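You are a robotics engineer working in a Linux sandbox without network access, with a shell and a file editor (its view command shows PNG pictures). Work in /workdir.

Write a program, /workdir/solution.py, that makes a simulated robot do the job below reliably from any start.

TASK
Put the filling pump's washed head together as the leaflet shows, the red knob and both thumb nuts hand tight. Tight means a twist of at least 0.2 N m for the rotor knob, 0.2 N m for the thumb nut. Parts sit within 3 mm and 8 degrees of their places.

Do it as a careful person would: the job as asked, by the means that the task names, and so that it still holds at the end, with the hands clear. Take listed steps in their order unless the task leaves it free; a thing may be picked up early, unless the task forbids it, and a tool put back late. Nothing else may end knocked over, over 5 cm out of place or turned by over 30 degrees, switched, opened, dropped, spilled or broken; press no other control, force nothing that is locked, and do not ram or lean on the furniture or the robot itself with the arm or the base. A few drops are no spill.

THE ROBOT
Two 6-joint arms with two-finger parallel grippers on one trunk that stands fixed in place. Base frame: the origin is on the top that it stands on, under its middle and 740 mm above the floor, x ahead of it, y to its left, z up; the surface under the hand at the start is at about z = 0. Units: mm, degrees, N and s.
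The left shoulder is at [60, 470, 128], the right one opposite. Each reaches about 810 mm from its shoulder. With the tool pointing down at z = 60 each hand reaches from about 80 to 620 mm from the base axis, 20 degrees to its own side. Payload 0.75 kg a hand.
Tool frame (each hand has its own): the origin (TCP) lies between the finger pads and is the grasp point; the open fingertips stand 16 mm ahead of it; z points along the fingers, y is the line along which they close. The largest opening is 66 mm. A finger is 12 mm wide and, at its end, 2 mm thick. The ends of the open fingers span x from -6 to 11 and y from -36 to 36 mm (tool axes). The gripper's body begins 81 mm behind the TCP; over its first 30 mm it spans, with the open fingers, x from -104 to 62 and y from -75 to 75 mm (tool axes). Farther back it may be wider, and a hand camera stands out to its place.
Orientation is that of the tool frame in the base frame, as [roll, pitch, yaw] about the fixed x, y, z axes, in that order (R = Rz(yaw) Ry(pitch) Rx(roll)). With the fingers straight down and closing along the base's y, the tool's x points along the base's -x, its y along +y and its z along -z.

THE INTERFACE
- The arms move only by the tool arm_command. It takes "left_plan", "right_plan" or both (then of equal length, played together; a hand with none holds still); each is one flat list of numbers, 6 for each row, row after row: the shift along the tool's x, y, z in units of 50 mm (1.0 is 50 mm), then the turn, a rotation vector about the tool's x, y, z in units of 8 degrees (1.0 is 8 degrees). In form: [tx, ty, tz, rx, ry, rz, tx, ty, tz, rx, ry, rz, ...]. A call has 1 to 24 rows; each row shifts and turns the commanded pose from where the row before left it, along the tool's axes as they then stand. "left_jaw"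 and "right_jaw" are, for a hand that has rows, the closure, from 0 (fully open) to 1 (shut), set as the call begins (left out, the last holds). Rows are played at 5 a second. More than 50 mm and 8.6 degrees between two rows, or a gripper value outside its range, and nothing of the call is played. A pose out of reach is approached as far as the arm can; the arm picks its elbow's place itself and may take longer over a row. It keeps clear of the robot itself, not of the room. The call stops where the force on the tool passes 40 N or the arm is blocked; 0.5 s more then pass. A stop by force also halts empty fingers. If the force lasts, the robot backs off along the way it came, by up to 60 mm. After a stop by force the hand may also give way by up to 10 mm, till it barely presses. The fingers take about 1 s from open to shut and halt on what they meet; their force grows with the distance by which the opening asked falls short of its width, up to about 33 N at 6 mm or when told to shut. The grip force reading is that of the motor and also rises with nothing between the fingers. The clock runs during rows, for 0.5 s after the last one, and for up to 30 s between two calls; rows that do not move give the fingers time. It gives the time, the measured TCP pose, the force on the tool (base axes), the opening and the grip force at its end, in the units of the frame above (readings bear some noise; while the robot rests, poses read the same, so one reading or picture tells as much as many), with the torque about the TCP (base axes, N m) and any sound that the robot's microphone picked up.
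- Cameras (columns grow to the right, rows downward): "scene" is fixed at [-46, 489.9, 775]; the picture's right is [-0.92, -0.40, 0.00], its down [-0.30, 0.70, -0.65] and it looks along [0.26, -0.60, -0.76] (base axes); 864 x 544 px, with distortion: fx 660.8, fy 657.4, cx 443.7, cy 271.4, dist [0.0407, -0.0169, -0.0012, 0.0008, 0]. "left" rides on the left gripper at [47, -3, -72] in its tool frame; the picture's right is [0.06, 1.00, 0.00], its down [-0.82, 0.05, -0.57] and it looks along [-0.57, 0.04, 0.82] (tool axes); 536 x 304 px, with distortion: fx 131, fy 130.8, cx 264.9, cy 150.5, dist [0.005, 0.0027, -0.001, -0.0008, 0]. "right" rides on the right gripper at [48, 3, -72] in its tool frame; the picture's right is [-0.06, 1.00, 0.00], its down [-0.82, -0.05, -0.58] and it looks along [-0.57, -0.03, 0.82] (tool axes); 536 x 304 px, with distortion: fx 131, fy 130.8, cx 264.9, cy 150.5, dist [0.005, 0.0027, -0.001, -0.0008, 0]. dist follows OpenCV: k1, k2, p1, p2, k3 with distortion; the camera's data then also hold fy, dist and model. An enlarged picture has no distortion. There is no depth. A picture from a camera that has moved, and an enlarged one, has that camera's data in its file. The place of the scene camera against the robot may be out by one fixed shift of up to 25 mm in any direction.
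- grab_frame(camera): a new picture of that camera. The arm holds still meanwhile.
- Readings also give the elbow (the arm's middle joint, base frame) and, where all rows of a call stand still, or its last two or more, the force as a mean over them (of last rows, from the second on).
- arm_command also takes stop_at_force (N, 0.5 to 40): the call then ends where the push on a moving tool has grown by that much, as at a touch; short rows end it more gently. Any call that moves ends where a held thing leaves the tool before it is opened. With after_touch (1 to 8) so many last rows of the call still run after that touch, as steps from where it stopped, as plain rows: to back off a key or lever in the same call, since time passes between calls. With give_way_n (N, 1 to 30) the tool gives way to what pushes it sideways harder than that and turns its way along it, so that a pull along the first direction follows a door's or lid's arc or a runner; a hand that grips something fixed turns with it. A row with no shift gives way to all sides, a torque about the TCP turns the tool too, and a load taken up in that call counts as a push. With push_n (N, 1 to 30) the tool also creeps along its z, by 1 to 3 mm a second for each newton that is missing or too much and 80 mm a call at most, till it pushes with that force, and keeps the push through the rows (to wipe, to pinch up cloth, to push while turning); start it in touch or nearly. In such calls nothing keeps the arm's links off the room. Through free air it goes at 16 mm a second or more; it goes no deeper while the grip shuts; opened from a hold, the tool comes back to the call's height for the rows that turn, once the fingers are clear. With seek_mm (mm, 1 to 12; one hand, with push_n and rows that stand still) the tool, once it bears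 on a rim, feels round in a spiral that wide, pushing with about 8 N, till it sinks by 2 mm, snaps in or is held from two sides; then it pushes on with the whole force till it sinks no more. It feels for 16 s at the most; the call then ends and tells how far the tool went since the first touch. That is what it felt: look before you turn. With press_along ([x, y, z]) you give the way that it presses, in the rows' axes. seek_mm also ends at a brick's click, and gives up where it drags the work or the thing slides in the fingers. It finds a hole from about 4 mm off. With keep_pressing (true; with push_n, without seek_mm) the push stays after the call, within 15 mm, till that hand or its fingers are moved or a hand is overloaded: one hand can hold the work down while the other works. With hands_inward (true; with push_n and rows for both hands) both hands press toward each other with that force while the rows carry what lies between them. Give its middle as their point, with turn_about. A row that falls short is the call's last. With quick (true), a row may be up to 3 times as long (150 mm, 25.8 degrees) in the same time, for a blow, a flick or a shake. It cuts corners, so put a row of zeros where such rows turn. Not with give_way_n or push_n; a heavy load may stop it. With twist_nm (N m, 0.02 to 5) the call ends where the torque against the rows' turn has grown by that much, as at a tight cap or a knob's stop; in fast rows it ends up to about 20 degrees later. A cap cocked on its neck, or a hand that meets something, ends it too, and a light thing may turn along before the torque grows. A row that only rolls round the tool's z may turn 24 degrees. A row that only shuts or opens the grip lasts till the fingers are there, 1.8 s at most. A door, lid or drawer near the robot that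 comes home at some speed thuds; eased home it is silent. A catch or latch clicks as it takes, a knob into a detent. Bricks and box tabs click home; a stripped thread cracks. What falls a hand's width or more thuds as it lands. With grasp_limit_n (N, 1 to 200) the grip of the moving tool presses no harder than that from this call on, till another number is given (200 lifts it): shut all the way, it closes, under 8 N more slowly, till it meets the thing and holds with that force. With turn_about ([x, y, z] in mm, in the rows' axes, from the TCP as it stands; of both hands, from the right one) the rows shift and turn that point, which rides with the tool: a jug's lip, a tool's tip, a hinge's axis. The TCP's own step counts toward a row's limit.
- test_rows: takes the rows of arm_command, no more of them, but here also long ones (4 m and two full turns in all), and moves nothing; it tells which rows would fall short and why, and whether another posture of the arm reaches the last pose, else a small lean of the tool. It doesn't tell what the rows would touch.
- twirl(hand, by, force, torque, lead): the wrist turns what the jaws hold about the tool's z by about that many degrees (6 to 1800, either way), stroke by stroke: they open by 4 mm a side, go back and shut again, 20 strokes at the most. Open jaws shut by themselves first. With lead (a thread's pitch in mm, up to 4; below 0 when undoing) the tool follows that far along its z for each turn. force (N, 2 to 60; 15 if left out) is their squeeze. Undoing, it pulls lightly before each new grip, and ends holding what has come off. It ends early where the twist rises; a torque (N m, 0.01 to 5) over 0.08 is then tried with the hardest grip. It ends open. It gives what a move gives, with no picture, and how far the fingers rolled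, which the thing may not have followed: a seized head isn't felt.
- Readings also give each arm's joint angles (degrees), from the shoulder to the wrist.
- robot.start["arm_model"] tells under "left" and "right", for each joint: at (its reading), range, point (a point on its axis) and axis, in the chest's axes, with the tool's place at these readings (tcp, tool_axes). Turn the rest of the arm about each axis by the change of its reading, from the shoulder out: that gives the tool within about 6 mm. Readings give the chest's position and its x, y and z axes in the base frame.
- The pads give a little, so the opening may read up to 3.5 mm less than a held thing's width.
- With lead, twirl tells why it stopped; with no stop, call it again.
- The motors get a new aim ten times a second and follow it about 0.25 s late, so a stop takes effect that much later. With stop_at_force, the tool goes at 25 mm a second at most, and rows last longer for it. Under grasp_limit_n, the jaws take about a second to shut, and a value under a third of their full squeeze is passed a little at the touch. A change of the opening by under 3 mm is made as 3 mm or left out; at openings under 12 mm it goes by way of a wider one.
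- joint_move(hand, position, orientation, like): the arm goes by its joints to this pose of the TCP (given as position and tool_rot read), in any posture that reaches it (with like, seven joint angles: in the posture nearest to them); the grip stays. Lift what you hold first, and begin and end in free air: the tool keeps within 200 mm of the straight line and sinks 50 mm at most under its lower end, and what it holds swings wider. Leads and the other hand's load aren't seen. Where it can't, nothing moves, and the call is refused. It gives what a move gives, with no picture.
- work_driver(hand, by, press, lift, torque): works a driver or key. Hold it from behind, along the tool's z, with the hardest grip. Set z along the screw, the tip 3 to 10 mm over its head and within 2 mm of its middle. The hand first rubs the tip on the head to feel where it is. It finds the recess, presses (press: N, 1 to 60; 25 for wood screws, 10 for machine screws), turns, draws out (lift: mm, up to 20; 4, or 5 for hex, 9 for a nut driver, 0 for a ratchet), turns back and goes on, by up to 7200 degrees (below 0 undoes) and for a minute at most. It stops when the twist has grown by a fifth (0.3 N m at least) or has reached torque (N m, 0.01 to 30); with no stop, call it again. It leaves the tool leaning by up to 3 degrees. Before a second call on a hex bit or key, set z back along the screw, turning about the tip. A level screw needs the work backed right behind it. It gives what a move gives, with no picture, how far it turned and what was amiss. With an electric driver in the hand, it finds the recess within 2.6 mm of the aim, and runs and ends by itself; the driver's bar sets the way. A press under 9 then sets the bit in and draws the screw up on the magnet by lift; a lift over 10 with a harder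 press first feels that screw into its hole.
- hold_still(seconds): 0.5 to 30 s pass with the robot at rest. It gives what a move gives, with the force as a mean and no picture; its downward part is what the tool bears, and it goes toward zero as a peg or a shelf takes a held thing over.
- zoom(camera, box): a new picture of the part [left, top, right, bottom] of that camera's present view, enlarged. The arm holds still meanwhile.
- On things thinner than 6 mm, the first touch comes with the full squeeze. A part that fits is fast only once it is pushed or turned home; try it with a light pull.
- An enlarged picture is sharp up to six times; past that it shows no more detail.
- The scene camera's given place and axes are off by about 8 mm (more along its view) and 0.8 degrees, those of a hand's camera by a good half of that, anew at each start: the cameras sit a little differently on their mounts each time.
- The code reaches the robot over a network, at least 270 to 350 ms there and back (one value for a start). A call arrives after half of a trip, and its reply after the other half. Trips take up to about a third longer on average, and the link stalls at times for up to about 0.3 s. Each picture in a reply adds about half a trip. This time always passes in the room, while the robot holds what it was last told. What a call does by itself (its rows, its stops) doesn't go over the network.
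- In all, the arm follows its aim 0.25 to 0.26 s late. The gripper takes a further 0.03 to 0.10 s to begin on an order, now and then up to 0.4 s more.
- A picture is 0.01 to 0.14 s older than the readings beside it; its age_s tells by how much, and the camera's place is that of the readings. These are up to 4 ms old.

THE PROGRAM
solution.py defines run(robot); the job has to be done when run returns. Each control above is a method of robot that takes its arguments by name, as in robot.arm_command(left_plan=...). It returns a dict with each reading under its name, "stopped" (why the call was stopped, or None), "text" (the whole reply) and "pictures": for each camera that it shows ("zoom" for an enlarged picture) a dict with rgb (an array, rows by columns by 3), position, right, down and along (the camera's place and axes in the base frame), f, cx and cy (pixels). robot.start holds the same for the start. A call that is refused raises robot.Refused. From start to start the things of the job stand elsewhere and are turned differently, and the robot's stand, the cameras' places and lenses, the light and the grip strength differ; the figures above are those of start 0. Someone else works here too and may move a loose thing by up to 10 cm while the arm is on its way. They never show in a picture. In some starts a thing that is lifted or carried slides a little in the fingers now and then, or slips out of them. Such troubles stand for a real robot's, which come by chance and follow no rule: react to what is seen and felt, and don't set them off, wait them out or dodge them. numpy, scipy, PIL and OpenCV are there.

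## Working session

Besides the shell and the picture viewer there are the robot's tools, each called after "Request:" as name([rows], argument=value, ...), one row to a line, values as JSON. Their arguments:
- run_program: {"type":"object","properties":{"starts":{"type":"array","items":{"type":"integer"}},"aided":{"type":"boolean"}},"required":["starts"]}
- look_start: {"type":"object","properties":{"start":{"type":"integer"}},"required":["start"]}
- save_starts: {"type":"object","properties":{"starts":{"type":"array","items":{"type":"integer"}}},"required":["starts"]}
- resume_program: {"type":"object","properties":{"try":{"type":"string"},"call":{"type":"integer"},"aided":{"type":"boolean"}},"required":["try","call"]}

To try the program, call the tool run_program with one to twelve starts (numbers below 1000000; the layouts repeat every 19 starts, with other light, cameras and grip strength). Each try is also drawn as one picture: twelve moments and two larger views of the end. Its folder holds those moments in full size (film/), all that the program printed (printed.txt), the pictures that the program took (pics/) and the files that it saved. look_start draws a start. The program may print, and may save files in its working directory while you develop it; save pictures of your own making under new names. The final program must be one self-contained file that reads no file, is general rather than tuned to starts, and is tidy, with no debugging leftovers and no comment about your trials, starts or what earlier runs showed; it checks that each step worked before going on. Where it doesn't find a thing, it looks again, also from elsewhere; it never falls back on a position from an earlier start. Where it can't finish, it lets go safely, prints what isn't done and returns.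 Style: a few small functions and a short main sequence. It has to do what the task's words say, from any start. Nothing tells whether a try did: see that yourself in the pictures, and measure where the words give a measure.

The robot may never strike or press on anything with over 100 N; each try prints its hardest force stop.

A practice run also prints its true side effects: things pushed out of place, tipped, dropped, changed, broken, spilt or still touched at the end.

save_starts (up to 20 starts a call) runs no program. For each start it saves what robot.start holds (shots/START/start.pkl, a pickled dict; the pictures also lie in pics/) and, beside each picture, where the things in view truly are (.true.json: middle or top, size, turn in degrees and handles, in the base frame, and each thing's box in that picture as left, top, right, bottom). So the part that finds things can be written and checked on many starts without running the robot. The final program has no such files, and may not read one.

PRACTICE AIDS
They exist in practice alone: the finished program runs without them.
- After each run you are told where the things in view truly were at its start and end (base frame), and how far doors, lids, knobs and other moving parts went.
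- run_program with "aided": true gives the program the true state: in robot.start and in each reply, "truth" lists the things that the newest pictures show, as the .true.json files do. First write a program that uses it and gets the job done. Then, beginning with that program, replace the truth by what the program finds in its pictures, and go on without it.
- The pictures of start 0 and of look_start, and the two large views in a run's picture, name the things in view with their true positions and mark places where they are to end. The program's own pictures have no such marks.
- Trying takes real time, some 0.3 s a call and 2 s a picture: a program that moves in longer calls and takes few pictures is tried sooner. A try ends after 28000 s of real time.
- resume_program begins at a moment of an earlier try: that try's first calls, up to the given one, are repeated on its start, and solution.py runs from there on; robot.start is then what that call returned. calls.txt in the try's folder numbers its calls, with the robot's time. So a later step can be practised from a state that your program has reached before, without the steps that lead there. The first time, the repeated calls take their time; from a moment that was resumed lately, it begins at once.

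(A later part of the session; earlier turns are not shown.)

```bash
cd /workdir; cat dev/p1_geo.py dev/p2_arm.py
```

```text
"""Puts the filling pump's head together: rotor, four rollers, disc, knob, track, cover, two thumb nuts.

Things are found by fitting the edges of simple solid models to enlarged pictures. Each arm is first
calibrated on its own fingers and on the pump. Poses are 4x4 matrices; units are mm and degrees.
"""
from contextlib import suppress
from dataclasses import dataclass, replace
from functools import lru_cache
from itertools import product

import cv2
import numpy as np
from numpy.lib.stride_tricks import sliding_window_view
from scipy.optimize import least_squares
from scipy.spatial.transform import Rotation

inv, norm = np.linalg.inv, np.linalg.norm
UP = np.array([0.0, 0.0, 1.0])


class Trouble(Exception):
    """A step that did not work."""


# ---------------------------------------------------------------- poses

def pose(at=(0, 0, 0), turn=(0, 0, 0)):
    """A pose from a place and a rotation vector."""
    T = np.eye(4)
    T[:3, :3] = cv2.Rodrigues(np.radians(np.array(turn, float)))[0]
    T[:3, 3] = at
    return T


def about(axis, angle):
    return pose(turn=np.eye(3)["xyz".index(axis)] * angle)


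def turn_of(T):
    return np.degrees(cv2.Rodrigues(np.ascontiguousarray(T[:3, :3]))[0][:, 0])


def tilt_of(T):
    return np.degrees(np.arccos(np.clip(T[2, 2], -1, 1)))


def carry(T, points):
    return np.asarray(points, float) @ T[:3, :3].T + T[:3, 3]


def moved(T, shift=(0, 0, 0), turn=(0, 0, 0), pivot=None):
    """T turned about a point (its own origin by default) and shifted, in the outer axes."""
    pivot = T[:3, 3] if pivot is None else np.asarray(pivot)
    return pose(pivot + shift, turn) @ pose(-pivot) @ T


def swing(a, b):
    """The shortest rotation vector that takes direction a to direction b."""
    axis = np.cross(a, b)
    return np.degrees(np.arctan2(norm(axis), a @ b)) * axis / (norm(axis) + 1e-12)


def wrap(angle, period=360):
    return (angle + period / 2) % period - period / 2


DOWN = about("y", 180)


# ---------------------------------------------------------------- solid models

def box(hx, hy, r=0.01, x=0, y=0, bevel=0):
    return (x, y, hx, hy, r, bevel)


def disc(r, x=0, y=0, bevel=0):
    return (x, y, r, r, r, bevel)


def outside(shape, p):
    """Signed distance of points from a rounded rectangle."""
    x, y, hx, hy, r, _ = shape
    a, b = np.abs(p[..., 0] - x) - hx + r, np.abs(p[..., 1] - y) - hy + r
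    return np.hypot(np.maximum(a, 0), np.maximum(b, 0)) + np.minimum(np.maximum(a, b), 0) - r


def section(loops, p, under_top=9.0):
    """Signed distance of points from an outline with holes, whose top edges may be bevelled."""
    d = outside(loops[0], p) + np.maximum(loops[0][5] - under_top, 0)
    for hole in loops[1:]:
        d = np.maximum(d, np.maximum(hole[5] - under_top, 0) - outside(hole, p))
    return d


def rim(shape, step):
    """Points round a rounded rectangle, and the outward normals there."""
    x, y, hx, hy, r, _ = shape
    a = (np.arange(4)[:, None] + np.linspace(0, 1, 17)).ravel() * np.pi / 2
    n = np.c_[np.cos(a), np.sin(a)]
    p = np.repeat([[1, 1], [-1, 1], [-1, -1], [1, -1]], 17, 0) * [hx - r, hy - r] + r * n + [x, y]
    ring = np.c_[p, n][np.arange(69) % 68]
    s = np.r_[0, np.cumsum(norm(np.diff(ring[:, :2], axis=0), axis=1))]
    count = max(16, round(s[-1] / step))
    out = np.stack([np.interp((np.arange(count) + 0.5) * s[-1] / count, s, c) for c in ring.T], 1)
    return out[:, :2], out[:, 2:]


class Model:
    """A thing made of upright prisms, each given as (bottom, top, outline, holes...)."""

    def __init__(self, solids, step=1.5):
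        self.solids, self.walls, rims = solids, [], []
        for z0, z1, *loops in solids:
            for k, shape in enumerate(loops):
                p, n = rim(shape, step)
                keep = np.abs(section(loops, p)) < 0.1
                p, n, bevel = p[keep], n[keep], shape[5]
                for z, out in [(z0, 0), (z1 - bevel, 0)] + [(z1, bevel if k else -bevel)] * (bevel > 0):
                    rims.append(np.c_[p + out * n, np.full(len(p), z), -n[:, 1], n[:, 0], np.zeros(len(p))])
            if z1 - z0 > 3:
                heights = np.linspace(z0 + 0.7, z1 - 0.7 - loops[0][5], int((z1 - z0) / step) + 1)
                self.walls.append((loops[0], heights))
        self.rims = np.vstack(rims)
        self.points = self.rims[:, :3]
        self.middle = (self.points.min(0) + self.points.max(0)) / 2
        self.radius = norm(self.points - self.middle, axis=1).max()

    def distance(self, p):
        """Roughly how far points lie outside the thing."""
        return np.min([np.maximum(section(loops, p), np.maximum(z0 - p[..., 2], p[..., 2] - z1))
                       for z0, z1, *loops in self.solids], 0)

    def edges(self, eye):
        """Points and directions of the rims, and of the walls' outlines as seen from eye."""
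        out = [self.rims]
        for (x, y, hx, hy, r, _), z in self.walls:
            corners = np.array([[1, 1], [-1, 1], [-1, -1], [1, -1]]) * [hx - r, hy - r] + [x, y]
            if r > 0.9:
                d = eye[:2] - corners
                toward = np.arctan2(d[:, 1], d[:, 0])
                off = wrap(toward - toward[0], 2 * np.pi)
                ends = [off.argmin(), off.argmax()]
                a = toward[ends] + np.arccos(np.minimum(r / (norm(d[ends], axis=1) + 1e-9), 1)) * [1, -1]
                corners = corners[ends] + r * np.c_[np.cos(a), np.sin(a)]
            line = np.zeros((len(corners), len(z), 6))
            line[..., :2], line[..., 2], line[..., 5] = corners[:, None], z, 1
            out.append(line.reshape(-1, 6))
        return np.vstack(out)

    def hides(self, points, eye):
        """Which of the points the thing hides from eye (all in its own frame)."""
        hidden = np.zeros(len(points), bool)
        ray = eye - points
        ray = ray / norm(ray, axis=1)[:, None] + 1e-9
        for z0, z1, *loops in self.solids:
            x, y, hx, hy = loops[0][:4]
            a, b = ([x - hx, y - hy, z0] - points) / ray, ([x + hx, y + hy, z1] - points) / ray
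            enter, leave = np.maximum(np.minimum(a, b).max(1), 0.3), np.maximum(a, b).min(1)
            i = np.flatnonzero((leave > enter + 0.05) & ~hidden)
            if len(i):
                t = enter[i, None] + (leave - enter)[i, None] * np.linspace(0.02, 0.98, 9)
                p = points[i, None] + t[..., None] * ray[i, None]
                hidden[i] = (section(loops, p, z1 - p[..., 2]) < -0.12).any(1)
        return hidden


class Group:
    """Several models, each at its own pose, that are fitted as one."""

    def __init__(self, members):
        self.members = members
        self.points = np.vstack([carry(X, model.points) for model, X in members])
        self.middle = (self.points.min(0) + self.points.max(0)) / 2

    def edges(self, eye):
        parts = [(model.edges(carry(inv(X), eye)), X) for model, X in self.members]
        return np.vstack([np.c_[carry(X, e[:, :3]), e[:, 3:] @ X[:3, :3].T] for e, X in parts])

    def hides(self, points, eye):
        return np.any([model.hides(carry(inv(X), points), carry(inv(X), eye)) for model, X in self.members], 0)


class Fingers:
    """The outline of both fingers as the hand's camera sees it, in the tool's frame."""
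    OUTLINE = np.array([[18, 125, -35], [18, 25.2, -35], [15.2, 18.25, -20], [8.5, 1.6, 16], [8.5, 0, 16],
                        [-1.4, 0, 16], [-14.6, 3.6, -20], [-33, 8.6, -70], [-33, 125, -70]])
    middle = np.array([0, 0, 16])

    def __init__(self, gap):
        self.outlines = [(self.OUTLINE + [0, gap / 2, 0]) * [1, side, 1] for side in (1, -1)]

    def edges(self, eye):
        t = np.linspace(0.05, 0.95, 20)[:, None]
        return np.vstack([np.c_[a + t * (b - a), np.tile((b - a) / norm(b - a), (len(t), 1))]
                          for line in self.outlines for a, b in line[[[2, 3], [4, 5], [5, 6]]]])

    def hides(self, points, eye):
        return np.zeros(len(points), bool)


# ---------------------------------------------------------------- fitting models to pictures

FAINT = 0.012  # the change of log brightness per pixel at which an edge begins to count


def sample(image, pixels, mode=cv2.INTER_LINEAR):
    return cv2.remap(image, pixels.astype(np.float32), None, mode)


def camera_of(picture):
    T = pose(picture["position"])
    T[:3, :3] = Rotation.from_matrix(np.array([picture[k] for k in ("right", "down", "along")]).T).as_matrix()
    return T


class View:
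    """An enlarged picture, with the pose of its camera."""

    def __init__(self, picture, camera):
        self.rgb, self.camera, self.maps = picture["rgb"], camera, {}
        self.f, self.centre = picture["f"], np.array([picture["cx"], picture["cy"]])
        self.tone = cv2.GaussianBlur(np.log(self.rgb.astype(np.float32) + 30), (0, 0), 0.8)
        self.free = np.zeros(self.rgb.shape[:2], np.uint8)
        self.free[3:-3, 3:-3] = 1

    def pixel(self, points):
        p = (points - self.camera[:3, 3]) @ self.camera[:3, :3]
        return self.f * p[..., :2] / np.maximum(p[..., 2:], 1) + self.centre

    def scale(self, point):
        """Pixels to the millimetre at that point."""
        return self.f / max((point - self.camera[:3, 3]) @ self.camera[:3, 2], 1)

    def shift(self, point, pixels):
        """The step that moves a point by so many pixels: a level one, unless the camera sees it from the side."""
        old = point - self.camera[:3, 3]
        new = old + self.camera[:3, :2] @ pixels / self.scale(point)
        return new * (old[2] / new[2] if new[2] < -0.3 * norm(new) else 1) - old

    def shows(self, points):
        return sample(self.free, self.pixel(points).reshape(1, -1, 2), cv2.INTER_NEAREST)[0] > 0

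    def blank(self, outline):
        corners = [np.int32(self.pixel(outline))]
        cv2.polylines(cv2.fillPoly(self.free, corners, 0), corners, True, 0, 9)

    def in_sight(self, points, blockers):
        """The numbers of the points that nothing hides."""
        i = np.flatnonzero(self.shows(points))
        for model, X in blockers:
            i = i[~model.hides(carry(inv(X), points[i]), carry(inv(X), self.camera[:3, 3]))]
        return i

    def contour(self, model, X, blockers=()):
        """The edge points of a thing at X that should be in sight, with their pixels and normals."""
        edges = model.edges(carry(inv(X), self.camera[:3, 3]))
        P = carry(X, edges[:, :3])
        i = self.in_sight(P, [(model, X), *blockers])
        cells = self.pixel(P[i]) // max(self.scale(carry(X, model.middle)), 2)
        i = i[np.unique(cells @ [1, 9999], return_index=True)[1]]
        uv = self.pixel(P[i])
        along = self.pixel(P[i] + edges[i, 3:] @ X[:3, :3].T * 0.1) - uv
        return edges[i, :3], uv, along[:, ::-1] * [1, -1] / (norm(along, axis=1)[:, None] + 1e-9)

    def peaks(self, uv, n, reach):
        """Offset and weight of each edge met within reach pixels across each contour point."""
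        line = uv[:, None] + np.arange(-reach - 2, reach + 3)[:, None] * n[:, None]
        tone = sum(sample(self.tone, line + k * n[:, None, ::-1] * [1, -1]) for k in (-1.5, 0, 1.5)) / 3
        slope = norm(tone[:, 2:] - tone[:, :-2], axis=2) / 2 * sample(self.free, line[:, 1:-1], cv2.INTER_NEAREST)
        a, b, c = slope[:, :-2], slope[:, 1:-1], slope[:, 2:]
        at = np.arange(-reach, reach + 1) + np.clip((c - a) / (2 * (2 * b - a - c) + 1e-9), -0.5, 0.5)
        return at, ((b >= a) & (b > c)) * b ** 2 / (b ** 2 + (2 * FAINT) ** 2)

    def edge_maps(self, shrink):
        """The picture's edges sorted into 12 directions, at a smaller scale and spread out a little."""
        if shrink not in self.maps:
            small = cv2.resize(self.tone, None, fx=1 / shrink, fy=1 / shrink, interpolation=cv2.INTER_AREA)
            gx, gy = (cv2.Scharr(small, cv2.CV_32F, *d) / 32 for d in ((1, 0), (0, 1)))
            xx, yy, xy = (gx * gx).sum(2), (gy * gy).sum(2), (gx * gy).sum(2)
            angle, power = np.arctan2(2 * xy, xx - yy), xx + yy
            power = power / (power + 0.5 * cv2.blur(power, (7, 7)) + FAINT ** 2)
            power *= cv2.resize(self.free, power.shape[::-1], interpolation=cv2.INTER_NEAREST)
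            maps = np.stack([power * np.exp(5 * (np.cos(angle - k * np.pi / 6) - 1)) for k in range(12)])
            self.maps[shrink] = np.float32([cv2.GaussianBlur(m, (0, 0), 0.8) for m in maps - maps.mean(0)])
        return self.maps[shrink]


def refine(view, model, X, blockers, slack, reach):
    """Fit a thing's edges to the picture, within about slack (shift, height, tilt, yaw) of X.

    Gives its pose and the share of its edges that agree with the picture."""
    prior, total = 1 / np.repeat(slack, [2, 1, 2, 1]) ** 2, np.zeros(6)
    for width in reach:
        P, uv, n = view.contour(model, X, blockers)
        if len(P) < 15:
            return X, 0.0
        at, weight = view.peaks(uv, n, width + 1)
        middle = carry(X, model.middle)
        J = np.stack([((view.pixel(carry(moved(X, d[:3], d[3:], middle), P)) - uv) * n).sum(1) / 0.05
                      for d in np.eye(6) * 0.05], 1)
        step, rows = np.zeros(6), np.arange(len(P))
        for sigma in np.geomspace(width * 0.6, max(width * 0.2, 0.7), 5):
            w = weight * np.exp(-0.5 * ((at - (J @ step)[:, None]) / sigma) ** 2)
            best = w.argmax(1)
            w = w[rows, best]
            A = J.T * w / (4 * sigma ** 2)
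            step = np.linalg.solve(A @ J + np.diag(prior), A @ at[rows, best] - prior * total)
        X, total = moved(X, step[:3], step[3:], middle), total + step
    return X, w.sum() / (len(w) + 5)


def match(view, model, guesses, reach, grain=0.7, blockers=(), slack=(8, 8, 8, 8), keep=4):
    """Slide each guess over the picture by up to reach mm and refine the likeliest. Gives the fits, best first."""
    scale = np.median([view.scale(carry(X, model.middle)) for X in guesses])
    shrink = int(np.clip(round(scale * grain), 1, 12))
    r = min(int(reach * scale / shrink) + 1, 60)
    padded = np.pad(view.edge_maps(shrink), ((0, 0), (r, r + 1), (r, r + 1)))
    windows, found = sliding_window_view(padded, (2 * r + 1, 2 * r + 1), (1, 2)), []
    for X in guesses:
        _, uv, n = view.contour(model, X, blockers)
        if len(uv) < 15:
            continue
        u, v = ((uv + 0.5) / shrink).astype(int).T
        k = np.round(np.arctan2(n[:, 1], n[:, 0]) * 12 / np.pi).astype(int) % 12
        score, middle = windows[k, v, u].sum(0) / (len(k) + 20), carry(X, model.middle)
        for _ in range(2):
            _, top, _, at = cv2.minMaxLoc(score)
            cv2.circle(score, at, 4, -1, -1)
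            found.append((top, X, middle, (np.array(at) - r) * shrink))
    fits = []
    for _, X, middle, slide in sorted(found, key=lambda f: -f[0])[:keep]:
        X = moved(X, view.shift(middle, slide))
        fits.append(refine(view, model, X, blockers, slack, (3 * shrink + 2, 2 * shrink + 1, 4, 3)))
    return sorted(fits, key=lambda f: -f[1]) or [(guesses[0], 0.0)]


def spread(X, shifts=(0,), heights=(0,), yaws=(0,), pivot=None):
    """Guesses round the pose X."""
    return [moved(X, (x, y, z), UP * yaw, pivot) for x, y, z, yaw in product(shifts, shifts, heights, yaws)]


# ---------------------------------------------------------------- the arms

UPPER_ARM, FOREARM, HAND = 305.9, 300.0, 199.7
JOINT_RANGE = np.array([[-170, -88, 14, -150, 18, -168], [170, 80, 164, 150, 123, 168]])
LAG = np.array([0.12, 0.65, 0.4, 0.2, 0.22, 0.15])  # how far a joint's command has to lead before it follows
TRAVEL_HEIGHT = 200


def forward(shoulder, q):
    """The tool's pose at these angles of waist, shoulder, elbow, forearm roll, wrist pitch and wrist roll."""
    T = pose(shoulder, UP * q[0]) @ about("y", q[1]) @ pose(UP * UPPER_ARM, (0, q[2], 0))
    return T @ pose(UP * FOREARM, UP * q[3]) @ about("y", q[4]) @ about("z", q[5]) @ pose(UP * HAND)


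def joints(shoulder, T, least_bend=0):
    """The joint angles for a pose of the tool; where it is out of reach, the elbow keeps the least bend."""
    x, y, z = T[:3, 3] - HAND * T[:3, 2] - shoulder
    cosine = (x * x + y * y + z * z - UPPER_ARM ** 2 - FOREARM ** 2) / (2 * UPPER_ARM * FOREARM)
    elbow = np.arccos(min(cosine, np.cos(np.radians(least_bend))))
    lift = np.arctan2(np.hypot(x, y), z) - np.arctan2(FOREARM * np.sin(elbow), UPPER_ARM + FOREARM * np.cos(elbow))
    q = np.degrees([np.arctan2(y, x), lift, elbow])
    W = (about("z", q[0]) @ about("y", q[1] + q[2])).T @ T
    return np.r_[q, np.degrees([np.arctan2(W[1, 2], W[0, 2]), np.arccos(W[2, 2]), np.arctan2(W[2, 1], -W[2, 0])])]


class Arm:
    """One arm with its hand and camera. Its poses are true ones: the joints' zero errors are taken out."""

    def __init__(self, robot, side):
        self.robot, self.side, self.sign = robot, side, 1 if side == "left" else -1
        self.shoulder = np.array([60, 470 * self.sign, 128])
        self.note(robot.start)
        self.zero_error, self.aim, self.lag = np.zeros(6), self.reading, np.array([-LAG, LAG])
        self.lens = robot.start["pictures"][side]
        given = inv(self.tool) @ camera_of(self.lens)
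        self.given_mount = moved(given, np.array([47.5, -2.7 * self.sign, -71]) - given[:3, 3])
        self.camera_bias = self.lens["position"] - (self.tool @ self.given_mount)[:3, 3]
        self.mount = self.given_mount

    def note(self, reply):
        T = pose(reply[self.side + "_position"])
        T[:3, :3] = Rotation.from_euler("xyz", reply[self.side + "_tool_rot"], degrees=True).as_matrix()
        self.reading, self.gap = joints(self.shoulder, T), reply[self.side + "_finger_gap"]
        self.reply = reply

    @property
    def tool(self):
        return forward(self.shoulder, self.reading + self.zero_error)

    def command(self, rows, gap=None, **options):
        if gap is not None:
            options[self.side + "_jaw"] = float(np.clip(1 - gap / 66, 0, 1))
        for i in range(0, len(rows), 24):
            self.note(self.robot.arm_command(**{self.side + "_plan": np.ravel(rows[i:i + 24]).tolist()}, **options))
            if self.reply["stopped"]:
                self.aim = self.reading
                raise Trouble(self.reply["stopped"])
            if "out of reach" in self.reply["text"]:
                self.relax()
                raise Trouble(f"the {self.side} arm fell short")

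    def relax(self):
        """Set the commanded pose to the present one, so that it is known again."""
        now = {key: self.reply[f"{self.side}_{name}"] for key, name in
               (("position", "position"), ("orientation", "tool_rot"), ("like", "joint angles"))}
        self.aim = self.reading
        with suppress(self.robot.Refused):
            self.note(self.robot.joint_move(hand=self.side, **now))

    def sag(self, q):
        """How far the arm's weight takes the joints past their command."""
        reach = UPPER_ARM * np.sin(np.radians(q[1])) + FOREARM * np.sin(np.radians(q[1] + q[2]))
        return np.array([0, (reach - 200) / 320, 0.5, 0, 0, 0])

    def move(self, *poses, step=45, gap=None):
        """Go through these poses by the joints, step mm to a row, with each joint led by its lag."""
        q, last, rows = self.reading, forward(self.shoulder, self.aim), []
        for T in poses:
            least_bend = JOINT_RANGE[0, 2] + 10 * (T is not poses[-1])
            goal = np.clip(joints(self.shoulder, T, least_bend), *JOINT_RANGE) - self.zero_error
            way = np.clip((goal - q) / 0.12, -1, 1)
            lead = self.lag.mean(0) + way * np.diff(self.lag, axis=0)[0] / 2
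            for count in range(int(norm((T - forward(self.shoulder, q + self.zero_error))[:3, 3]) / (step + 8)) + 1, 200):
                aims = [a + lead - self.sag(a) for a in np.linspace(q, goal, count + 1)[1:]]
                path = [last] + [forward(self.shoulder, a) for a in aims]
                steps = np.array([np.r_[S[:3, 3] / 50, turn_of(S) / 8] for S in inv(path[:-1]) @ path[1:]])
                if norm(steps[:, :3], axis=1).max() < 0.98 and norm(steps[:, 3:], axis=1).max() < 1.05:
                    break
            rows += list(steps)
            q, last, self.aim = goal, path[-1], aims[-1]
        self.command(rows, gap)
        if step < 10:
            learnt = self.lag + np.array([1 - way, 1 + way]) * np.clip(goal - self.reading, -LAG, LAG) / 4
            self.lag = np.clip(learnt, [-2 * LAG, -0.3 * LAG], [0.3 * LAG, 2 * LAG])

    def settle(self, T, across, along, tries):
        """Go to a pose close by, and again until the hand has really got there."""
        for _ in range(tries):
            miss = (self.tool - T)[:3, 3]
            if norm(miss[:2]) < across and abs(miss[2]) < along and norm(turn_of(inv(T) @ self.tool)) < 0.8:
                break
            self.move(T, step=6)

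    def near(self, T):
        return norm((self.tool - T)[:3, 3]) < 25 and norm(turn_of(inv(T) @ self.tool)) < 25

    def travel(self, T, gap=None):
        """Go up, across and down to a pose, the last stretch slowly."""
        if not self.near(T):
            high = [moved(P, UP * max(TRAVEL_HEIGHT - P[2, 3], 0)) for P in (self.tool, T)]
            self.move(*high, moved(T, UP * np.clip(TRAVEL_HEIGHT - T[2, 3], 0, 12)), gap=gap)
            if T[2, 3] >= TRAVEL_HEIGHT:
                return
        self.move(T, step=6, gap=gap)

    def rise(self, by):
        self.move(moved(self.tool, UP * 12), moved(self.tool, UP * by), step=10)

    def park(self):
        spot = pose((300, 400 * self.sign, TRAVEL_HEIGHT)) @ DOWN
        if not self.near(spot):
            self.travel(spot)

    def grip(self, gap, force=200):
        self.command(np.zeros((2, 6)), gap, grasp_limit_n=force)

    def roll(self, to, step=22, **options):
        """Turn the wrist alone to that angle. Tells whether it got there without being stopped."""
        angle = to - self.aim[5]
        count, self.aim = int(abs(angle) / step) + 1, np.r_[self.aim[:5], to]
        with suppress(Trouble):
            self.command([[0, 0, 0, 0, 0, angle / count / 8]] * count, **options)
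        return not self.reply["stopped"]

    def look(self, points, margin=10):
        """An enlarged picture that takes in these points, with the fingers blanked out."""
        p = carry(inv(self.tool @ self.mount), points)
        depth = np.maximum(p[:, 2:], 20)
        uv = self.lens["f"] * p[:, :2] / depth + [self.lens["cx"], self.lens["cy"]]
        size, pad = np.array(self.lens["rgb"].shape[1::-1]), self.lens["f"] * margin / depth
        low, high = np.clip([(uv - pad).min(0), (uv + pad).max(0)], 0, size)
        half = size / 2 * np.clip(((high - low) / size).max(), 1 / 6, 0.6)
        centre = np.clip((low + high) / 2, half, size - half)
        corners = np.r_[centre - half, centre + half].round().astype(int).tolist()
        picture = self.robot.zoom(camera=self.side, box=corners)["pictures"]["zoom"]
        self.reading = joints(self.shoulder, moved(camera_of(picture), -self.camera_bias) @ inv(self.given_mount))
        view = View(picture, self.tool @ self.mount)
        if self.mount is not self.given_mount:
            for outline in Fingers(self.gap).outlines:
                view.blank(carry(self.tool, outline))
        return view

    def find_fingers(self):
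        """Find where the camera really sits on the hand."""
        for yaw in (30, -30, 60):
            view = self.look(carry(self.tool, [[5, 45, 16], [5, -45, 16], [-14, 0, -20]]), 12)
            guesses = spread(self.tool, (-12, -4, 4, 12), range(-18, 19, 3))
            X, score = match(view, Fingers(self.gap), guesses, 6, 1.0, slack=(20, 20, 0.3, 0.3), keep=10)[0]
            if score > 0.75:
                self.mount = inv(X) @ view.camera
                return
            self.move(pose((220, 260 * self.sign, 260), UP * yaw) @ DOWN)
        raise Trouble(f"the {self.side} camera doesn't show the fingers")
```

```bash
cd /workdir; cat dev/p3_parts.py dev/p4_find.py dev/p5_search.py dev/p6_plan.py dev/hook.py
```

```text
# ---------------------------------------------------------------- the things

@dataclass(eq=False)
class Kind:
    name: str
    model: Model
    tint: tuple         # logs of red and of blue over green, and of its least brightness over the picture's
    rests: list         # the turns in which it may lie about
    width: float        # between the fingers
    hold: tuple         # the point of it that is gripped
    depth: float        # how far the fingertips reach past that point
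    grips: tuple        # the turns of the hand about it in which it can be gripped
    fits: tuple         # the turns in which it fits
    entry: float        # height of its underside where it meets its guides
    seat: float         # and where it is home
    screwed: bool = False


@dataclass(eq=False)
class Thing:
    kind: Kind
    pose: np.ndarray
    score: float = 1.0

    @property
    def solid(self):
        return self.kind.model, self.pose

    @property
    def middle(self):
        return carry(self.pose, self.kind.model.middle)

    @property
    def points(self):
        return carry(self.pose, self.kind.model.points)

    @property
    def bottom(self):
        return self.points[:, 2].min()

    def overlaps(self, other):
        return norm(self.middle - other.middle) < 0.65 * max(self.kind.model.radius, other.kind.model.radius) + 6


def rests(yaws, tilts=(0,)):
    return [about("z", yaw) @ about("x", tilt) for tilt in tilts for yaw in yaws]


PINS = [(18.5, 0), (0, 18.5), (-18.5, 0), (0, -18.5)]
STUDS = [(50, 6), (-50, 6)]
DECK = 62.5  # height of the pump's top; the pump's frame lies under its shaft, with y to its back
ANY, QUARTERS = tuple(range(0, 360, 15)), (0, 90, 180, 270)
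TEAL, RED, ORANGE = (-0.72, 0, -2), (0.75, -0.08, -2), (0.2, -0.33, -1)
WHITE, STEEL, BLACK = (0.04, -0.07, 0), (0.02, -0.04, -0.5), (0, 0, -3)

BODY = Model([(0, DECK - 1, box(84, 79, 5))], 6)
POSTS = Model([(DECK, 64.1, disc(13.6)), (64.1, 97.3, box(5.7, 5.7)), (97.3, 115.4, disc(3.95, bevel=1))]
              + [(DECK, 124, disc(4, x, y, 1)) for x, y in STUDS])
PUMP = Group([(BODY, pose()), (Model(POSTS.solids, 3), pose())])
BOARD = Model([(0, 6, box(105, 95, 8))] + [(6, 16, disc(3, -60, y)) for y in (-67.5, -22.5, 22.5, 67.5)], 5)

ROTOR = Kind(
    "rotor", Model([(0, 11.5, disc(27), box(6.5, 6.5))] + [(11.5, 39, disc(3, x, y, 1.2)) for x, y in PINS]),
    TEAL, rests(ANY[:6]), 54, (0, 0, 6), 3, ANY, QUARTERS, 115.4, 64.1)
ROLLER = Kind(
    "roller", Model([(0, 19.8, disc(8.5), disc(3.4, bevel=1))], 1),
    WHITE, rests([0]) + rests(ANY[:12], [90]), 17, (0, 0, 10), 4, ANY, ANY, 103.1, 75.6)
DISC = Kind(
    "disc", Model([(0, 8.9, disc(27), disc(4.4), *[disc(3.4, x, y) for x, y in PINS])]),
    TEAL, rests(ANY[:6]), 54, (0, 0, 5), 3, ANY, QUARTERS, 115.4, 97.3)
KNOB = Kind(
    "knob", Model([(0, 5, disc(7.8), disc(4.3)), (5, 20, disc(13), disc(4.3))], 1),
    RED, rests([0]) + rests(ANY, [90]), 26, (0, 0, 11), 5, ANY, ANY, 115.4, 106.2, screwed=True)
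TRACK = Kind(
    "track", Model([(0, 45.5, box(62, 28, 6, y=18), disc(30.5), *[disc(4.6, x, y) for x, y in STUDS]),
                    (12, 44.6, box(10.5, 10.9, 1, y=56.8))], 2),
    BLACK, rests(range(0, 360, 8)), 21, (0, 61.5, 33), 7, (90, 270), (0,), 124, DECK)
COVER = Kind(
    "cover", Model([(0, 4.5, box(62, 41, 8.3, y=5), disc(16.5), *[disc(4.7, x, y) for x, y in STUDS]),
                    (4.5, 24, box(17.5, 6.6, 1.5, y=33))], 2),
    ORANGE, rests(range(0, 360, 8)), 35, (0, 33, 14), 5, (90, 270), (0,), 124, 108)
NUT = Kind(
    "thumb nut", Model([(0, 5, disc(9), disc(4.3)), (5, 14, disc(12.8), disc(4.3))], 1),
    STEEL, rests([0]) + rests(ANY[::3], [22, 44]), 25.6, (0, 0, 9), 5.5, ANY, ANY, 124, 112.5, screwed=True)
SEQUENCE = [ROTOR, ROLLER, ROLLER, ROLLER, ROLLER, DISC, KNOB, TRACK, COVER, NUT, NUT]
KINDS = [TRACK, COVER, DISC, ROTOR, KNOB, NUT, ROLLER]  # the easiest to tell come first


# ---------------------------------------------------------------- finding the pump

def locate_pump(robot):
    """Likely poses of the pump, from the scene camera."""
    height, width = robot.start["pictures"]["scene"]["rgb"].shape[:2]
    picture = robot.zoom(camera="scene", box=[0, 0, width, height])["pictures"]["zoom"]
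    view = View(picture, camera_of(picture))
    guesses = [pose((x, y, 0), UP * yaw) for x, y, yaw in product((160, 260, 360), (-100, 0, 100), range(0, 360, 6))]
    return match(view, PUMP, guesses, 60, grain=2.5, slack=(15, 15, 1.5, 1.5), keep=8)


def viewpoint(arm, point, back, lean=0, side=0, roll=0):
    """A pose of the hand that looks at a point from back mm away, leaning toward the arm's own shoulder."""
    x, y, _ = point - arm.shoulder
    heading = np.degrees(np.arctan2(y, x)) + side
    return pose(point, UP * heading) @ about("y", -lean) @ about("z", roll - side) @ DOWN @ pose(-UP * back)


def solve_zero_errors(arms, sightings, pump):
    """Set the arms' zero errors so that all sightings agree on one level pump. Gives the pump's pose."""
    def placed(x):
        return pose((x[0], x[1], 0), UP * x[2])

    def misfit(x):
        errors = dict(zip(arms, x[3:].reshape(-1, 6)))
        misses = [inv(placed(x)) @ forward(arm.shoulder, q + errors[arm]) @ seen for arm, q, seen in sightings]
        return np.r_[np.ravel([np.r_[(carry(M, UP * 95) - UP * 95) / 0.4, turn_of(M) / 0.2] for M in misses]), x[3:] / 2]

    start = np.r_[pump[:2, 3], np.degrees(np.arctan2(pump[1, 0], pump[0, 0])), *[arm.zero_error for arm in arms]]
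    x = least_squares(misfit, start, loss="soft_l1").x
    for arm, error in zip(arms, x[3:].reshape(-1, 6)):
        arm.zero_error = error
    return placed(x)


def sight_pump(arm, pump, rough):
    """The pump's pose as the hand's camera sees it, or None."""
    view = arm.look(carry(pump, POSTS.points), 35 if rough else 15)
    if rough:
        guesses = spread(pump, (-30, -10, 10, 30), (-10, 10), (-4, 4, 176, 184), carry(pump, (0, 3, 0)))
    else:
        guesses = spread(pump, (-7, 7), (-6, 0, 6), (-2, 2))
    X, score = match(view, POSTS, guesses, 12, grain=1.5, slack=(15, 15, 8, 8), keep=10)[0]
    return X if score > 0.55 else None


def calibrate(arms, pump):
    """Look at the pump from several sides with each arm. Gives its pose."""
    sightings = []
    for arm in arms:
        count = 0
        for stance in [(110, 25, 0, 0), (90, 28, 45, 80), (220, 45, 0, 0), (90, 28, -45, -80), (130, 35, 20, -40)]:
            arm.travel(viewpoint(arm, carry(pump, UP * 90), *stance))
            seen = sight_pump(arm, pump, rough=count == 0)
            if seen is not None:
                sightings.append((arm, arm.reading, inv(arm.tool) @ seen))
                pump, count = solve_zero_errors(arms, sightings, seen), count + 1
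            if count == 4:
                break
        arm.park()
        if count < 2:
            raise Trouble("the pump wasn't found")
    return pump


# ---------------------------------------------------------------- finding the parts

def tinted(view, kind):
    """Which pixels have the colour of that kind of part."""
    green = view.tone[..., 1]
    hue = view.tone[..., [0, 2]] - green[..., None]
    return (norm(hue - kind.tint[:2], axis=2) < 0.22) & (green > np.median(green) + kind.tint[2])


def share_tinted(view, mask, thing):
    """How much of a thing's picture has its colour."""
    patch = np.zeros(mask.shape, np.uint8)
    cv2.fillConvexPoly(patch, cv2.convexHull(np.int32(view.pixel(thing.points))), 1)
    return mask[patch > 0].sum() / (patch.sum() + 1)


def search(view, kind, spots, reach, blockers):
    """The parts of a kind that rest within reach mm of these spots."""
    model, mask, found = kind.model, tinted(view, kind), []
    turns = [moved(T, -np.r_[carry(T, model.middle)[:2], carry(T, model.points)[:, 2].min()]) for T in kind.rests]
    for spot in spots:
        (u, v), r = view.pixel(spot).astype(int), int(view.scale(spot) * (reach + model.radius))
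        if not view.shows(spot)[0] or mask[max(v - r, 0):v + r, max(u - r, 0):u + r].sum() < 100:
            continue
        for X, score in match(view, model, [moved(T, spot) for T in turns], reach, 0.9, slack=(5, 5, 15, 15), keep=8):
            thing = Thing(kind, X, score)
            shown = len(view.in_sight(thing.points, blockers)) / len(model.points)
            if abs(thing.bottom - spot[2]) < 12 and shown > 0.65 and share_tinted(view, mask, thing) > 0.3:
                found.append(Thing(kind, X, score * (0.8 + 0.2 * shown)))
    return found


def sift(found, known, wanted):
    """The known things, and the best of the new finds that don't stand in them or in one another."""
    things = list(known)
    for kind in KINDS:
        finds = sorted((t for t in found if t.kind is kind and t.score > 0.5), key=lambda t: -t.score)
        for thing in finds:
            if sum(t.kind is kind for t in things) < wanted.count(kind) and not any(thing.overlaps(other) for other in things):
                things.append(thing)
    return things


# ---------------------------------------------------------------- choosing a grasp

FINGER = np.array([[-81, -33, 25, 8, 42], [-50, -25, 21, 6, 42], [-35, -20, 18, 5, 25], [16, -1.4, 8.5, 0, 1.6]])
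HOUSING = np.array([p for x, y, z in [((-35, 30), (-75, 75), (-125, -81)), ((-104, -35), (-23, 23), (-140, -81)),
                                      ((30, 64), (-12, 12), (-95, -66))]
                    for p in product(np.linspace(*x, 4), np.linspace(*y, 5), z)])
STANDS = Model([(0, 500, disc(50))] + [(0, h, disc(r, 60, y)) for h, r in ((20, 108), (140, 75)) for y in (470, -470)], 50)
WALL = Model([(0, 282, box(5, 600))], 100)
SPARE = 10  # how much wider than a part the fingers open
HOVER = 12  # how far over its guides a part is lined up


@lru_cache
def hand_points(gap):
    """Points all over the hand, and the room that each should have."""
    points = [HOUSING]
    for z in (16, 12, 8, 3, -3, -10, -18, -26, -35, -43, -50, -65, -81):
        x0, x1, y0, y1 = (np.interp(z, FINGER[:, 0], c) for c in FINGER.T[1:])
        points += [list(product(np.linspace(x0, x1, 4), (side * (y0 + gap / 2), side * (y1 + gap / 2)), [z]))
                   for side in (1, -1)]
    points = np.vstack(points)
    return points, 2.5 + 0.08 * (16 - points[:, 2])


def crowding(points, room, obstacles):
    """A cost for points that come too near the table or other things."""
    gaps = [points[:, 2] + 0.5]
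    for model, X in obstacles:
        if norm(points - carry(X, model.middle), axis=1).min() < model.radius + 10:
            gaps.append(model.distance(carry(inv(X), points)) + (0.5 if model is BOARD else 0))
    return sum(max((room - gap).max(), 0) ** 2 for gap in gaps)


def awkwardness(arm, T, rise, gap, obstacles):
    """A cost for having the hand at T, with this opening, and lifting it by rise mm."""
    cost = (tilt_of(T @ DOWN) / 30) ** 2
    wrist = carry(T, -HAND * UP)
    if T[2, 2] > -0.3 or (wrist[0] < 65 and wrist[1] * arm.sign < 90):
        return np.inf
    for P in (T, moved(T, UP * rise)):
        q = joints(arm.shoulder, P)
        spare = np.minimum(q - JOINT_RANGE[0], JOINT_RANGE[1] - q)
        if spare.min() < 0:
            return np.inf
        cost += np.maximum(1 - spare / [10, 10, 26, 30, 10, 25], 0) ** 2 @ [3, 3, 7, 3, 3, 3] + (q[3] / 90) ** 2
    points, room = hand_points(gap)
    return cost + crowding(carry(T, points), room, obstacles)


@dataclass
class Grasp:
    tool: np.ndarray    # the tool's pose in the part's frame
    lean: float         # the angle between the fingers and the part's axis


def grasps(kind):
    pad = pose((0 if kind.screwed else -3, 0, kind.depth - 16))
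    leans = (0, 10, 20, 30) + tuple(range(40, 111, 10)) * (kind.fits is ANY)
    return [Grasp(pose(kind.hold, UP * yaw) @ about("y", lean) @ DOWN @ pad, abs(lean))
            for yaw in kind.grips for lean in sorted({*leans, *np.negative(leans)})]


def alike(thing):
    """The poses that a part's present one can't be told from; a round part gets a level y axis."""
    kind, X = thing.kind, thing.pose
    if kind.fits is not ANY or tilt_of(X) < 8:
        return [X]
    X = X @ about("z", np.degrees(np.arctan2(X[2, 1], X[2, 0])))
    flipped = moved(X, turn=X[:3, 1] * 180, pivot=thing.middle)
    return [X, flipped] if kind is ROLLER and tilt_of(X) > 60 else [X]


@dataclass
class Plan:
    cost: float
    arm: Arm = None
    start: np.ndarray = None
    grasp: Grasp = None
    goal: np.ndarray = None
    final: bool = False


def best_plan(arms, thing, goals, rise, lean_cost, obstacles):
    """The best way to take a part to one of the goals (each a cost and a pose), which it meets from rise mm above."""
    picks = [Plan(awkwardness(arm, X @ grasp.tool, 25, thing.kind.width + SPARE, obstacles + [thing.solid])
                  + lean_cost(grasp.lean) - 0.7 * arm.near(moved(X @ grasp.tool, UP * 30)), arm, X, grasp)
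             for arm, X, grasp in product(arms, alike(thing), grasps(thing.kind)) if lean_cost(grasp.lean) < np.inf]
    best, known = Plan(np.inf), {}
    for pick in sorted(picks, key=lambda p: p.cost):
        for cost, goal in goals:
            if pick.cost + cost < best.cost:
                T = goal @ pick.grasp.tool
                key = (pick.arm, *np.round(T.ravel(), 2))
                if key not in known:
                    known[key] = awkwardness(pick.arm, T, rise, thing.kind.width + 6, obstacles)
                if pick.cost + cost + known[key] < best.cost:
                    best = replace(pick, cost=pick.cost + cost + known[key], goal=goal)
    return best




# ================= development hook =================
import pickle as _pk, time as _tm, os as _os
np.set_printoptions(suppress=True, linewidth=220, precision=1)
_LOG = open('log.txt', 'w', buffering=1)
_S = dict(n=0, view=None, img=None, t=0, truth=None, call=0)
_STD = {'t', 'truth', 'chest position', 'chest axes'} | {f'{s}_{k}' for s in ('left', 'right') for k in ('position', 'tool_rot', 'contact_force', 'torque', 'finger_gap', 'grip_force', 'joint angles', 'elbow', 'mean_force')}
def log(*a): print(*a, file=_LOG)
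def _flush():
    if _S['img'] is not None: cv2.imwrite(f"v{_S['n']:03}.jpg", _S['img'], [1, 88])
class _Proxy:
    def __init__(s, r): s._r = r; s.start = r.start; s.Refused = r.Refused; _S['truth'] = r.start.get('truth')
    def __getattr__(s, name):
        f = getattr(s._r, name)
        def call(**k):
            r = f(**k); _S['call'] += 1
            if r.get('truth'): _S['truth'] = r['truth']
            _S['t'] = r.get('t', _S['t'])
            if name != 'zoom':
                side = k.get('hand') or ('left' if 'left_plan' in k else 'right')
                kk = {a.replace('_plan', '').replace('left', 'L').replace('right', 'R'): (len(b) // 6 if a.endswith('plan') else b) for a, b in k.items() if a != 'press_along'}
                extra = [l for l in r['text'].split('\n') if l.split(':')[0] not in _STD and 'joints allow' not in l and '_mean force' not in l]
                log(f"  #{_S['call']} {_S['t']} {name[:5].replace('arm_c', '')}", *[f'{a}={round(b,2) if isinstance(b,float) else b}' for a, b in kk.items()], '|', r.get(side + '_position'), 'F', r.get(side + '_contact_force'), 'M', r.get(side + '_torque'), 'g', r.get(side + '_finger_gap'), r.get(side + '_grip_force'), 'STOP' if r.get('stopped') else '', ' / '.join(extra)[:400])
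            return r
        return call
_View_init = View.__init__
def _vi(s, picture, camera):
    _View_init(s, picture, camera); _flush(); _S['n'] += 1; s.n = _S['n']; _S['view'] = s
    _S['img'] = np.ascontiguousarray(s.rgb[:, :, ::-1]); cv2.putText(_S['img'], str(s.n), (3, 14), 0, .5, (0, 0, 255), 1)
    s.picture = picture
View.__init__ = _vi
_look = Arm.look
def _lk(s, *a, **k):
    v = _look(s, *a, **k)
    _pk.dump(dict(picture={k: (cv2.imencode('.png', x)[1] if k == 'rgb' else x) for k, x in v.picture.items()}, camera=v.camera, tool=s.tool, gap=s.gap, side=s.side, reading=s.reading, mount=s.mount, truth=_S['truth']), open(f'v{v.n:03}.pkl', 'wb'))
    return v
Arm.look = _lk
_depth = [0]
def _name(m):
    for k, v in globals().items():
        if v is m or (isinstance(v, Kind) and v.model is m): return k
    return type(m).__name__
def _shown(view, model, X, sc, bl):
    if view is _S['view']:
        for u in view.contour(model, X, bl)[1]: cv2.circle(_S['img'], tuple((u * 16).astype(int).tolist()), 10, (0, 255, 255) if sc > .5 else (255, 0, 255), -1, cv2.LINE_AA, 4)
        _flush()
    log(f"    v{view.n} {_name(model)} {sc:.2f} at {carry(X, model.middle)} tilt {tilt_of(X):.1f} yaw {np.degrees(np.arctan2(X[1,0],X[0,0])):.1f}")
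_match, _refine = match, refine
def match(view, model, guesses, reach, grain=0.7, blockers=(), *a, **k):
    _depth[0] += 1; out = _match(view, model, guesses, reach, grain, blockers, *a, **k); _depth[0] -= 1
    if not _depth[0]: _shown(view, model, *out[0], blockers)
    return out
def refine(view, model, X, blockers=(), *a, **k):
    out = _refine(view, model, X, blockers, *a, **k)
    if not _depth[0]: _shown(view, model, *out, blockers)
    return out
_search = search
def search(view, *a):
    _depth[0] += 1; out = _search(view, *a); _depth[0] -= 1
    return out
def ck(cell, name):
    st = dict(pump=cell.pump, board=[X for _, X in cell.board], loose=[(t.kind.name, t.pose) for t in cell.loose], fitted=[(t.kind.name, t.pose) for t in cell.fitted],
              arms=[{k: v for k, v in a.__dict__.items() if k not in ('robot', 'reply')} for a in cell.arms], call=_S['call'])
    _pk.dump(st, open(f'ck_{name}.pkl', 'wb')); log('CHECKPOINT', name, 'call', _S['call'], 't', _S['t'])
def restore(robot, f):
    st = _pk.load(open(f, 'rb')); K = {k.name: k for k in KINDS}; cell = Cell.__new__(Cell); cell.robot = robot; cell.arms = []; cell.lost_at = None; _S['call'] = st['call']
    for d in st['arms']:
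        a = Arm.__new__(Arm); a.__dict__.update(d); a.robot = robot; cell.arms.append(a)
        if a.side + '_position' in robot.start: a.note(robot.start)
    cell.pump = st['pump']; cell.board = [(BOARD, X) for X in st['board']]
    cell.loose = [Thing(K[n], X) for n, X in st['loose']]; cell.fitted = [Thing(K[n], X) for n, X in st['fitted']]
    return cell
def show(tag, T): log('   ', tag, T[:3, 3], 'turn', turn_of(T))
def tr(name): return [(t['centre'], t['tilt'], t['yaw']) for t in _S['truth'] or [] if name.split()[-1] in t['name'].split()[-1]]
def _wrapf(owner, name, before=None, after=None):
    d = owner if isinstance(owner, dict) else None
    f = d[name] if d else getattr(owner, name)
    def g(*a, **k):
        if before: before(*a, **k)
        r = f(*a, **k)
        if after: after(r, *a, **k)
        return r
    if d: d[name] = g
    else: setattr(owner, name, g)
_G = globals()
def _off(f): return inv(f.pump @ f.spot) @ f.load.pose
_wrapf(_G, 'fit', lambda cell, kind: (ck(cell, len(cell.fitted)), log('=====', kind.name, _S['t'])), lambda r, c, k: log('  FITTED', k.name, _S['t']))
_wrapf(_G, 'choose', None, lambda p, cell, th: log('  plan', p.arm.side, p.grasp.lean, round(p.cost, 1), 'final' if p.final else p.goal[:3, 3]))
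_wrapf(Load, 'pick', lambda l: log('  pick', l.thing.middle, round(tilt_of(l.thing.pose)), 'truth', min(tr(l.kind.name), key=lambda t: norm(t[0] - l.thing.middle), default=None)))
_wrapf(Load, 'look', None, lambda r, l, *a: log('    held', carry(l.plan.grasp.tool @ l.held, l.kind.hold) - l.kind.hold, turn_of(l.plan.grasp.tool @ l.held), l.arm.gap))
_wrapf(Load, 'give_up', lambda l: log('  GIVE UP', l.arm.gap))
_wrapf(Cell, 'survey', None, lambda r, c: [log('  found', t.kind.name, t.middle, round(t.score, 2), round(tilt_of(t.pose))) for t in c.loose])
_wrapf(Fitting, 'look', None, lambda r, f: log('    pump', (inv(f.cell.pump) @ f.pump)[:3, 3], turn_of(inv(f.cell.pump) @ f.pump)))
_wrapf(Fitting, 'line_up', None, lambda r, f: show('lined', _off(f)))
_wrapf(Fitting, 'lower', None, lambda r, f, *a: show(f'lowered {r}', _off(f)))
_wrapf(Fitting, 'seek', None, lambda r, f, *a: show('SOUGHT', _off(f)))
_wrapf(_G, 'regrip', None, lambda r, arm, th: log('  regrip', arm.side, 'left', round(th.pose[2, 3] - th.kind.seat, 1), 'off', (arm.tool - over(arm, th))[:3, 3], min(tr(th.kind.name), key=lambda t: norm(t[0] - th.middle), default=None), 'elbow', round(arm.reading[2])))
_wrapf(_G, 'tighten', None, lambda r, arm: log('  TWIST', r, 'at', round(arm.reading[5])))
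def _ti(s, *a): Exception.__init__(s, *a); 'torque grew' in a[0] or 'sank' in a[0] or log('  TROUBLE', *a)
Trouble.__init__ = _ti
_run = globals().get('run')
def run(robot):
    t = _tm.time()
    try: (globals().get('experiment') or _run)(_Proxy(robot))
    except Exception as e:
        import traceback; log(traceback.format_exc()); print('CRASH', repr(e))
    finally: _flush(); log('real', round(_tm.time() - t), 'cpu', round(_tm.process_time()))
def _mv(r, s, *poses, **k):
    if k.get('step', 45) <= 6 and _S.get('joints'):
        g = joints(s.shoulder, poses[-1]) - s.zero_error
        with np.printoptions(precision=2): log('       miss', s.reading - g, 'lead', s.aim - s.reading + s.sag(s.reading), 'lag', s.lag[0, :5], s.lag[1, :5], 'xyz', np.round((s.tool - poses[-1])[:3, 3], 1))
_wrapf(Arm, 'move', None, _mv)
```

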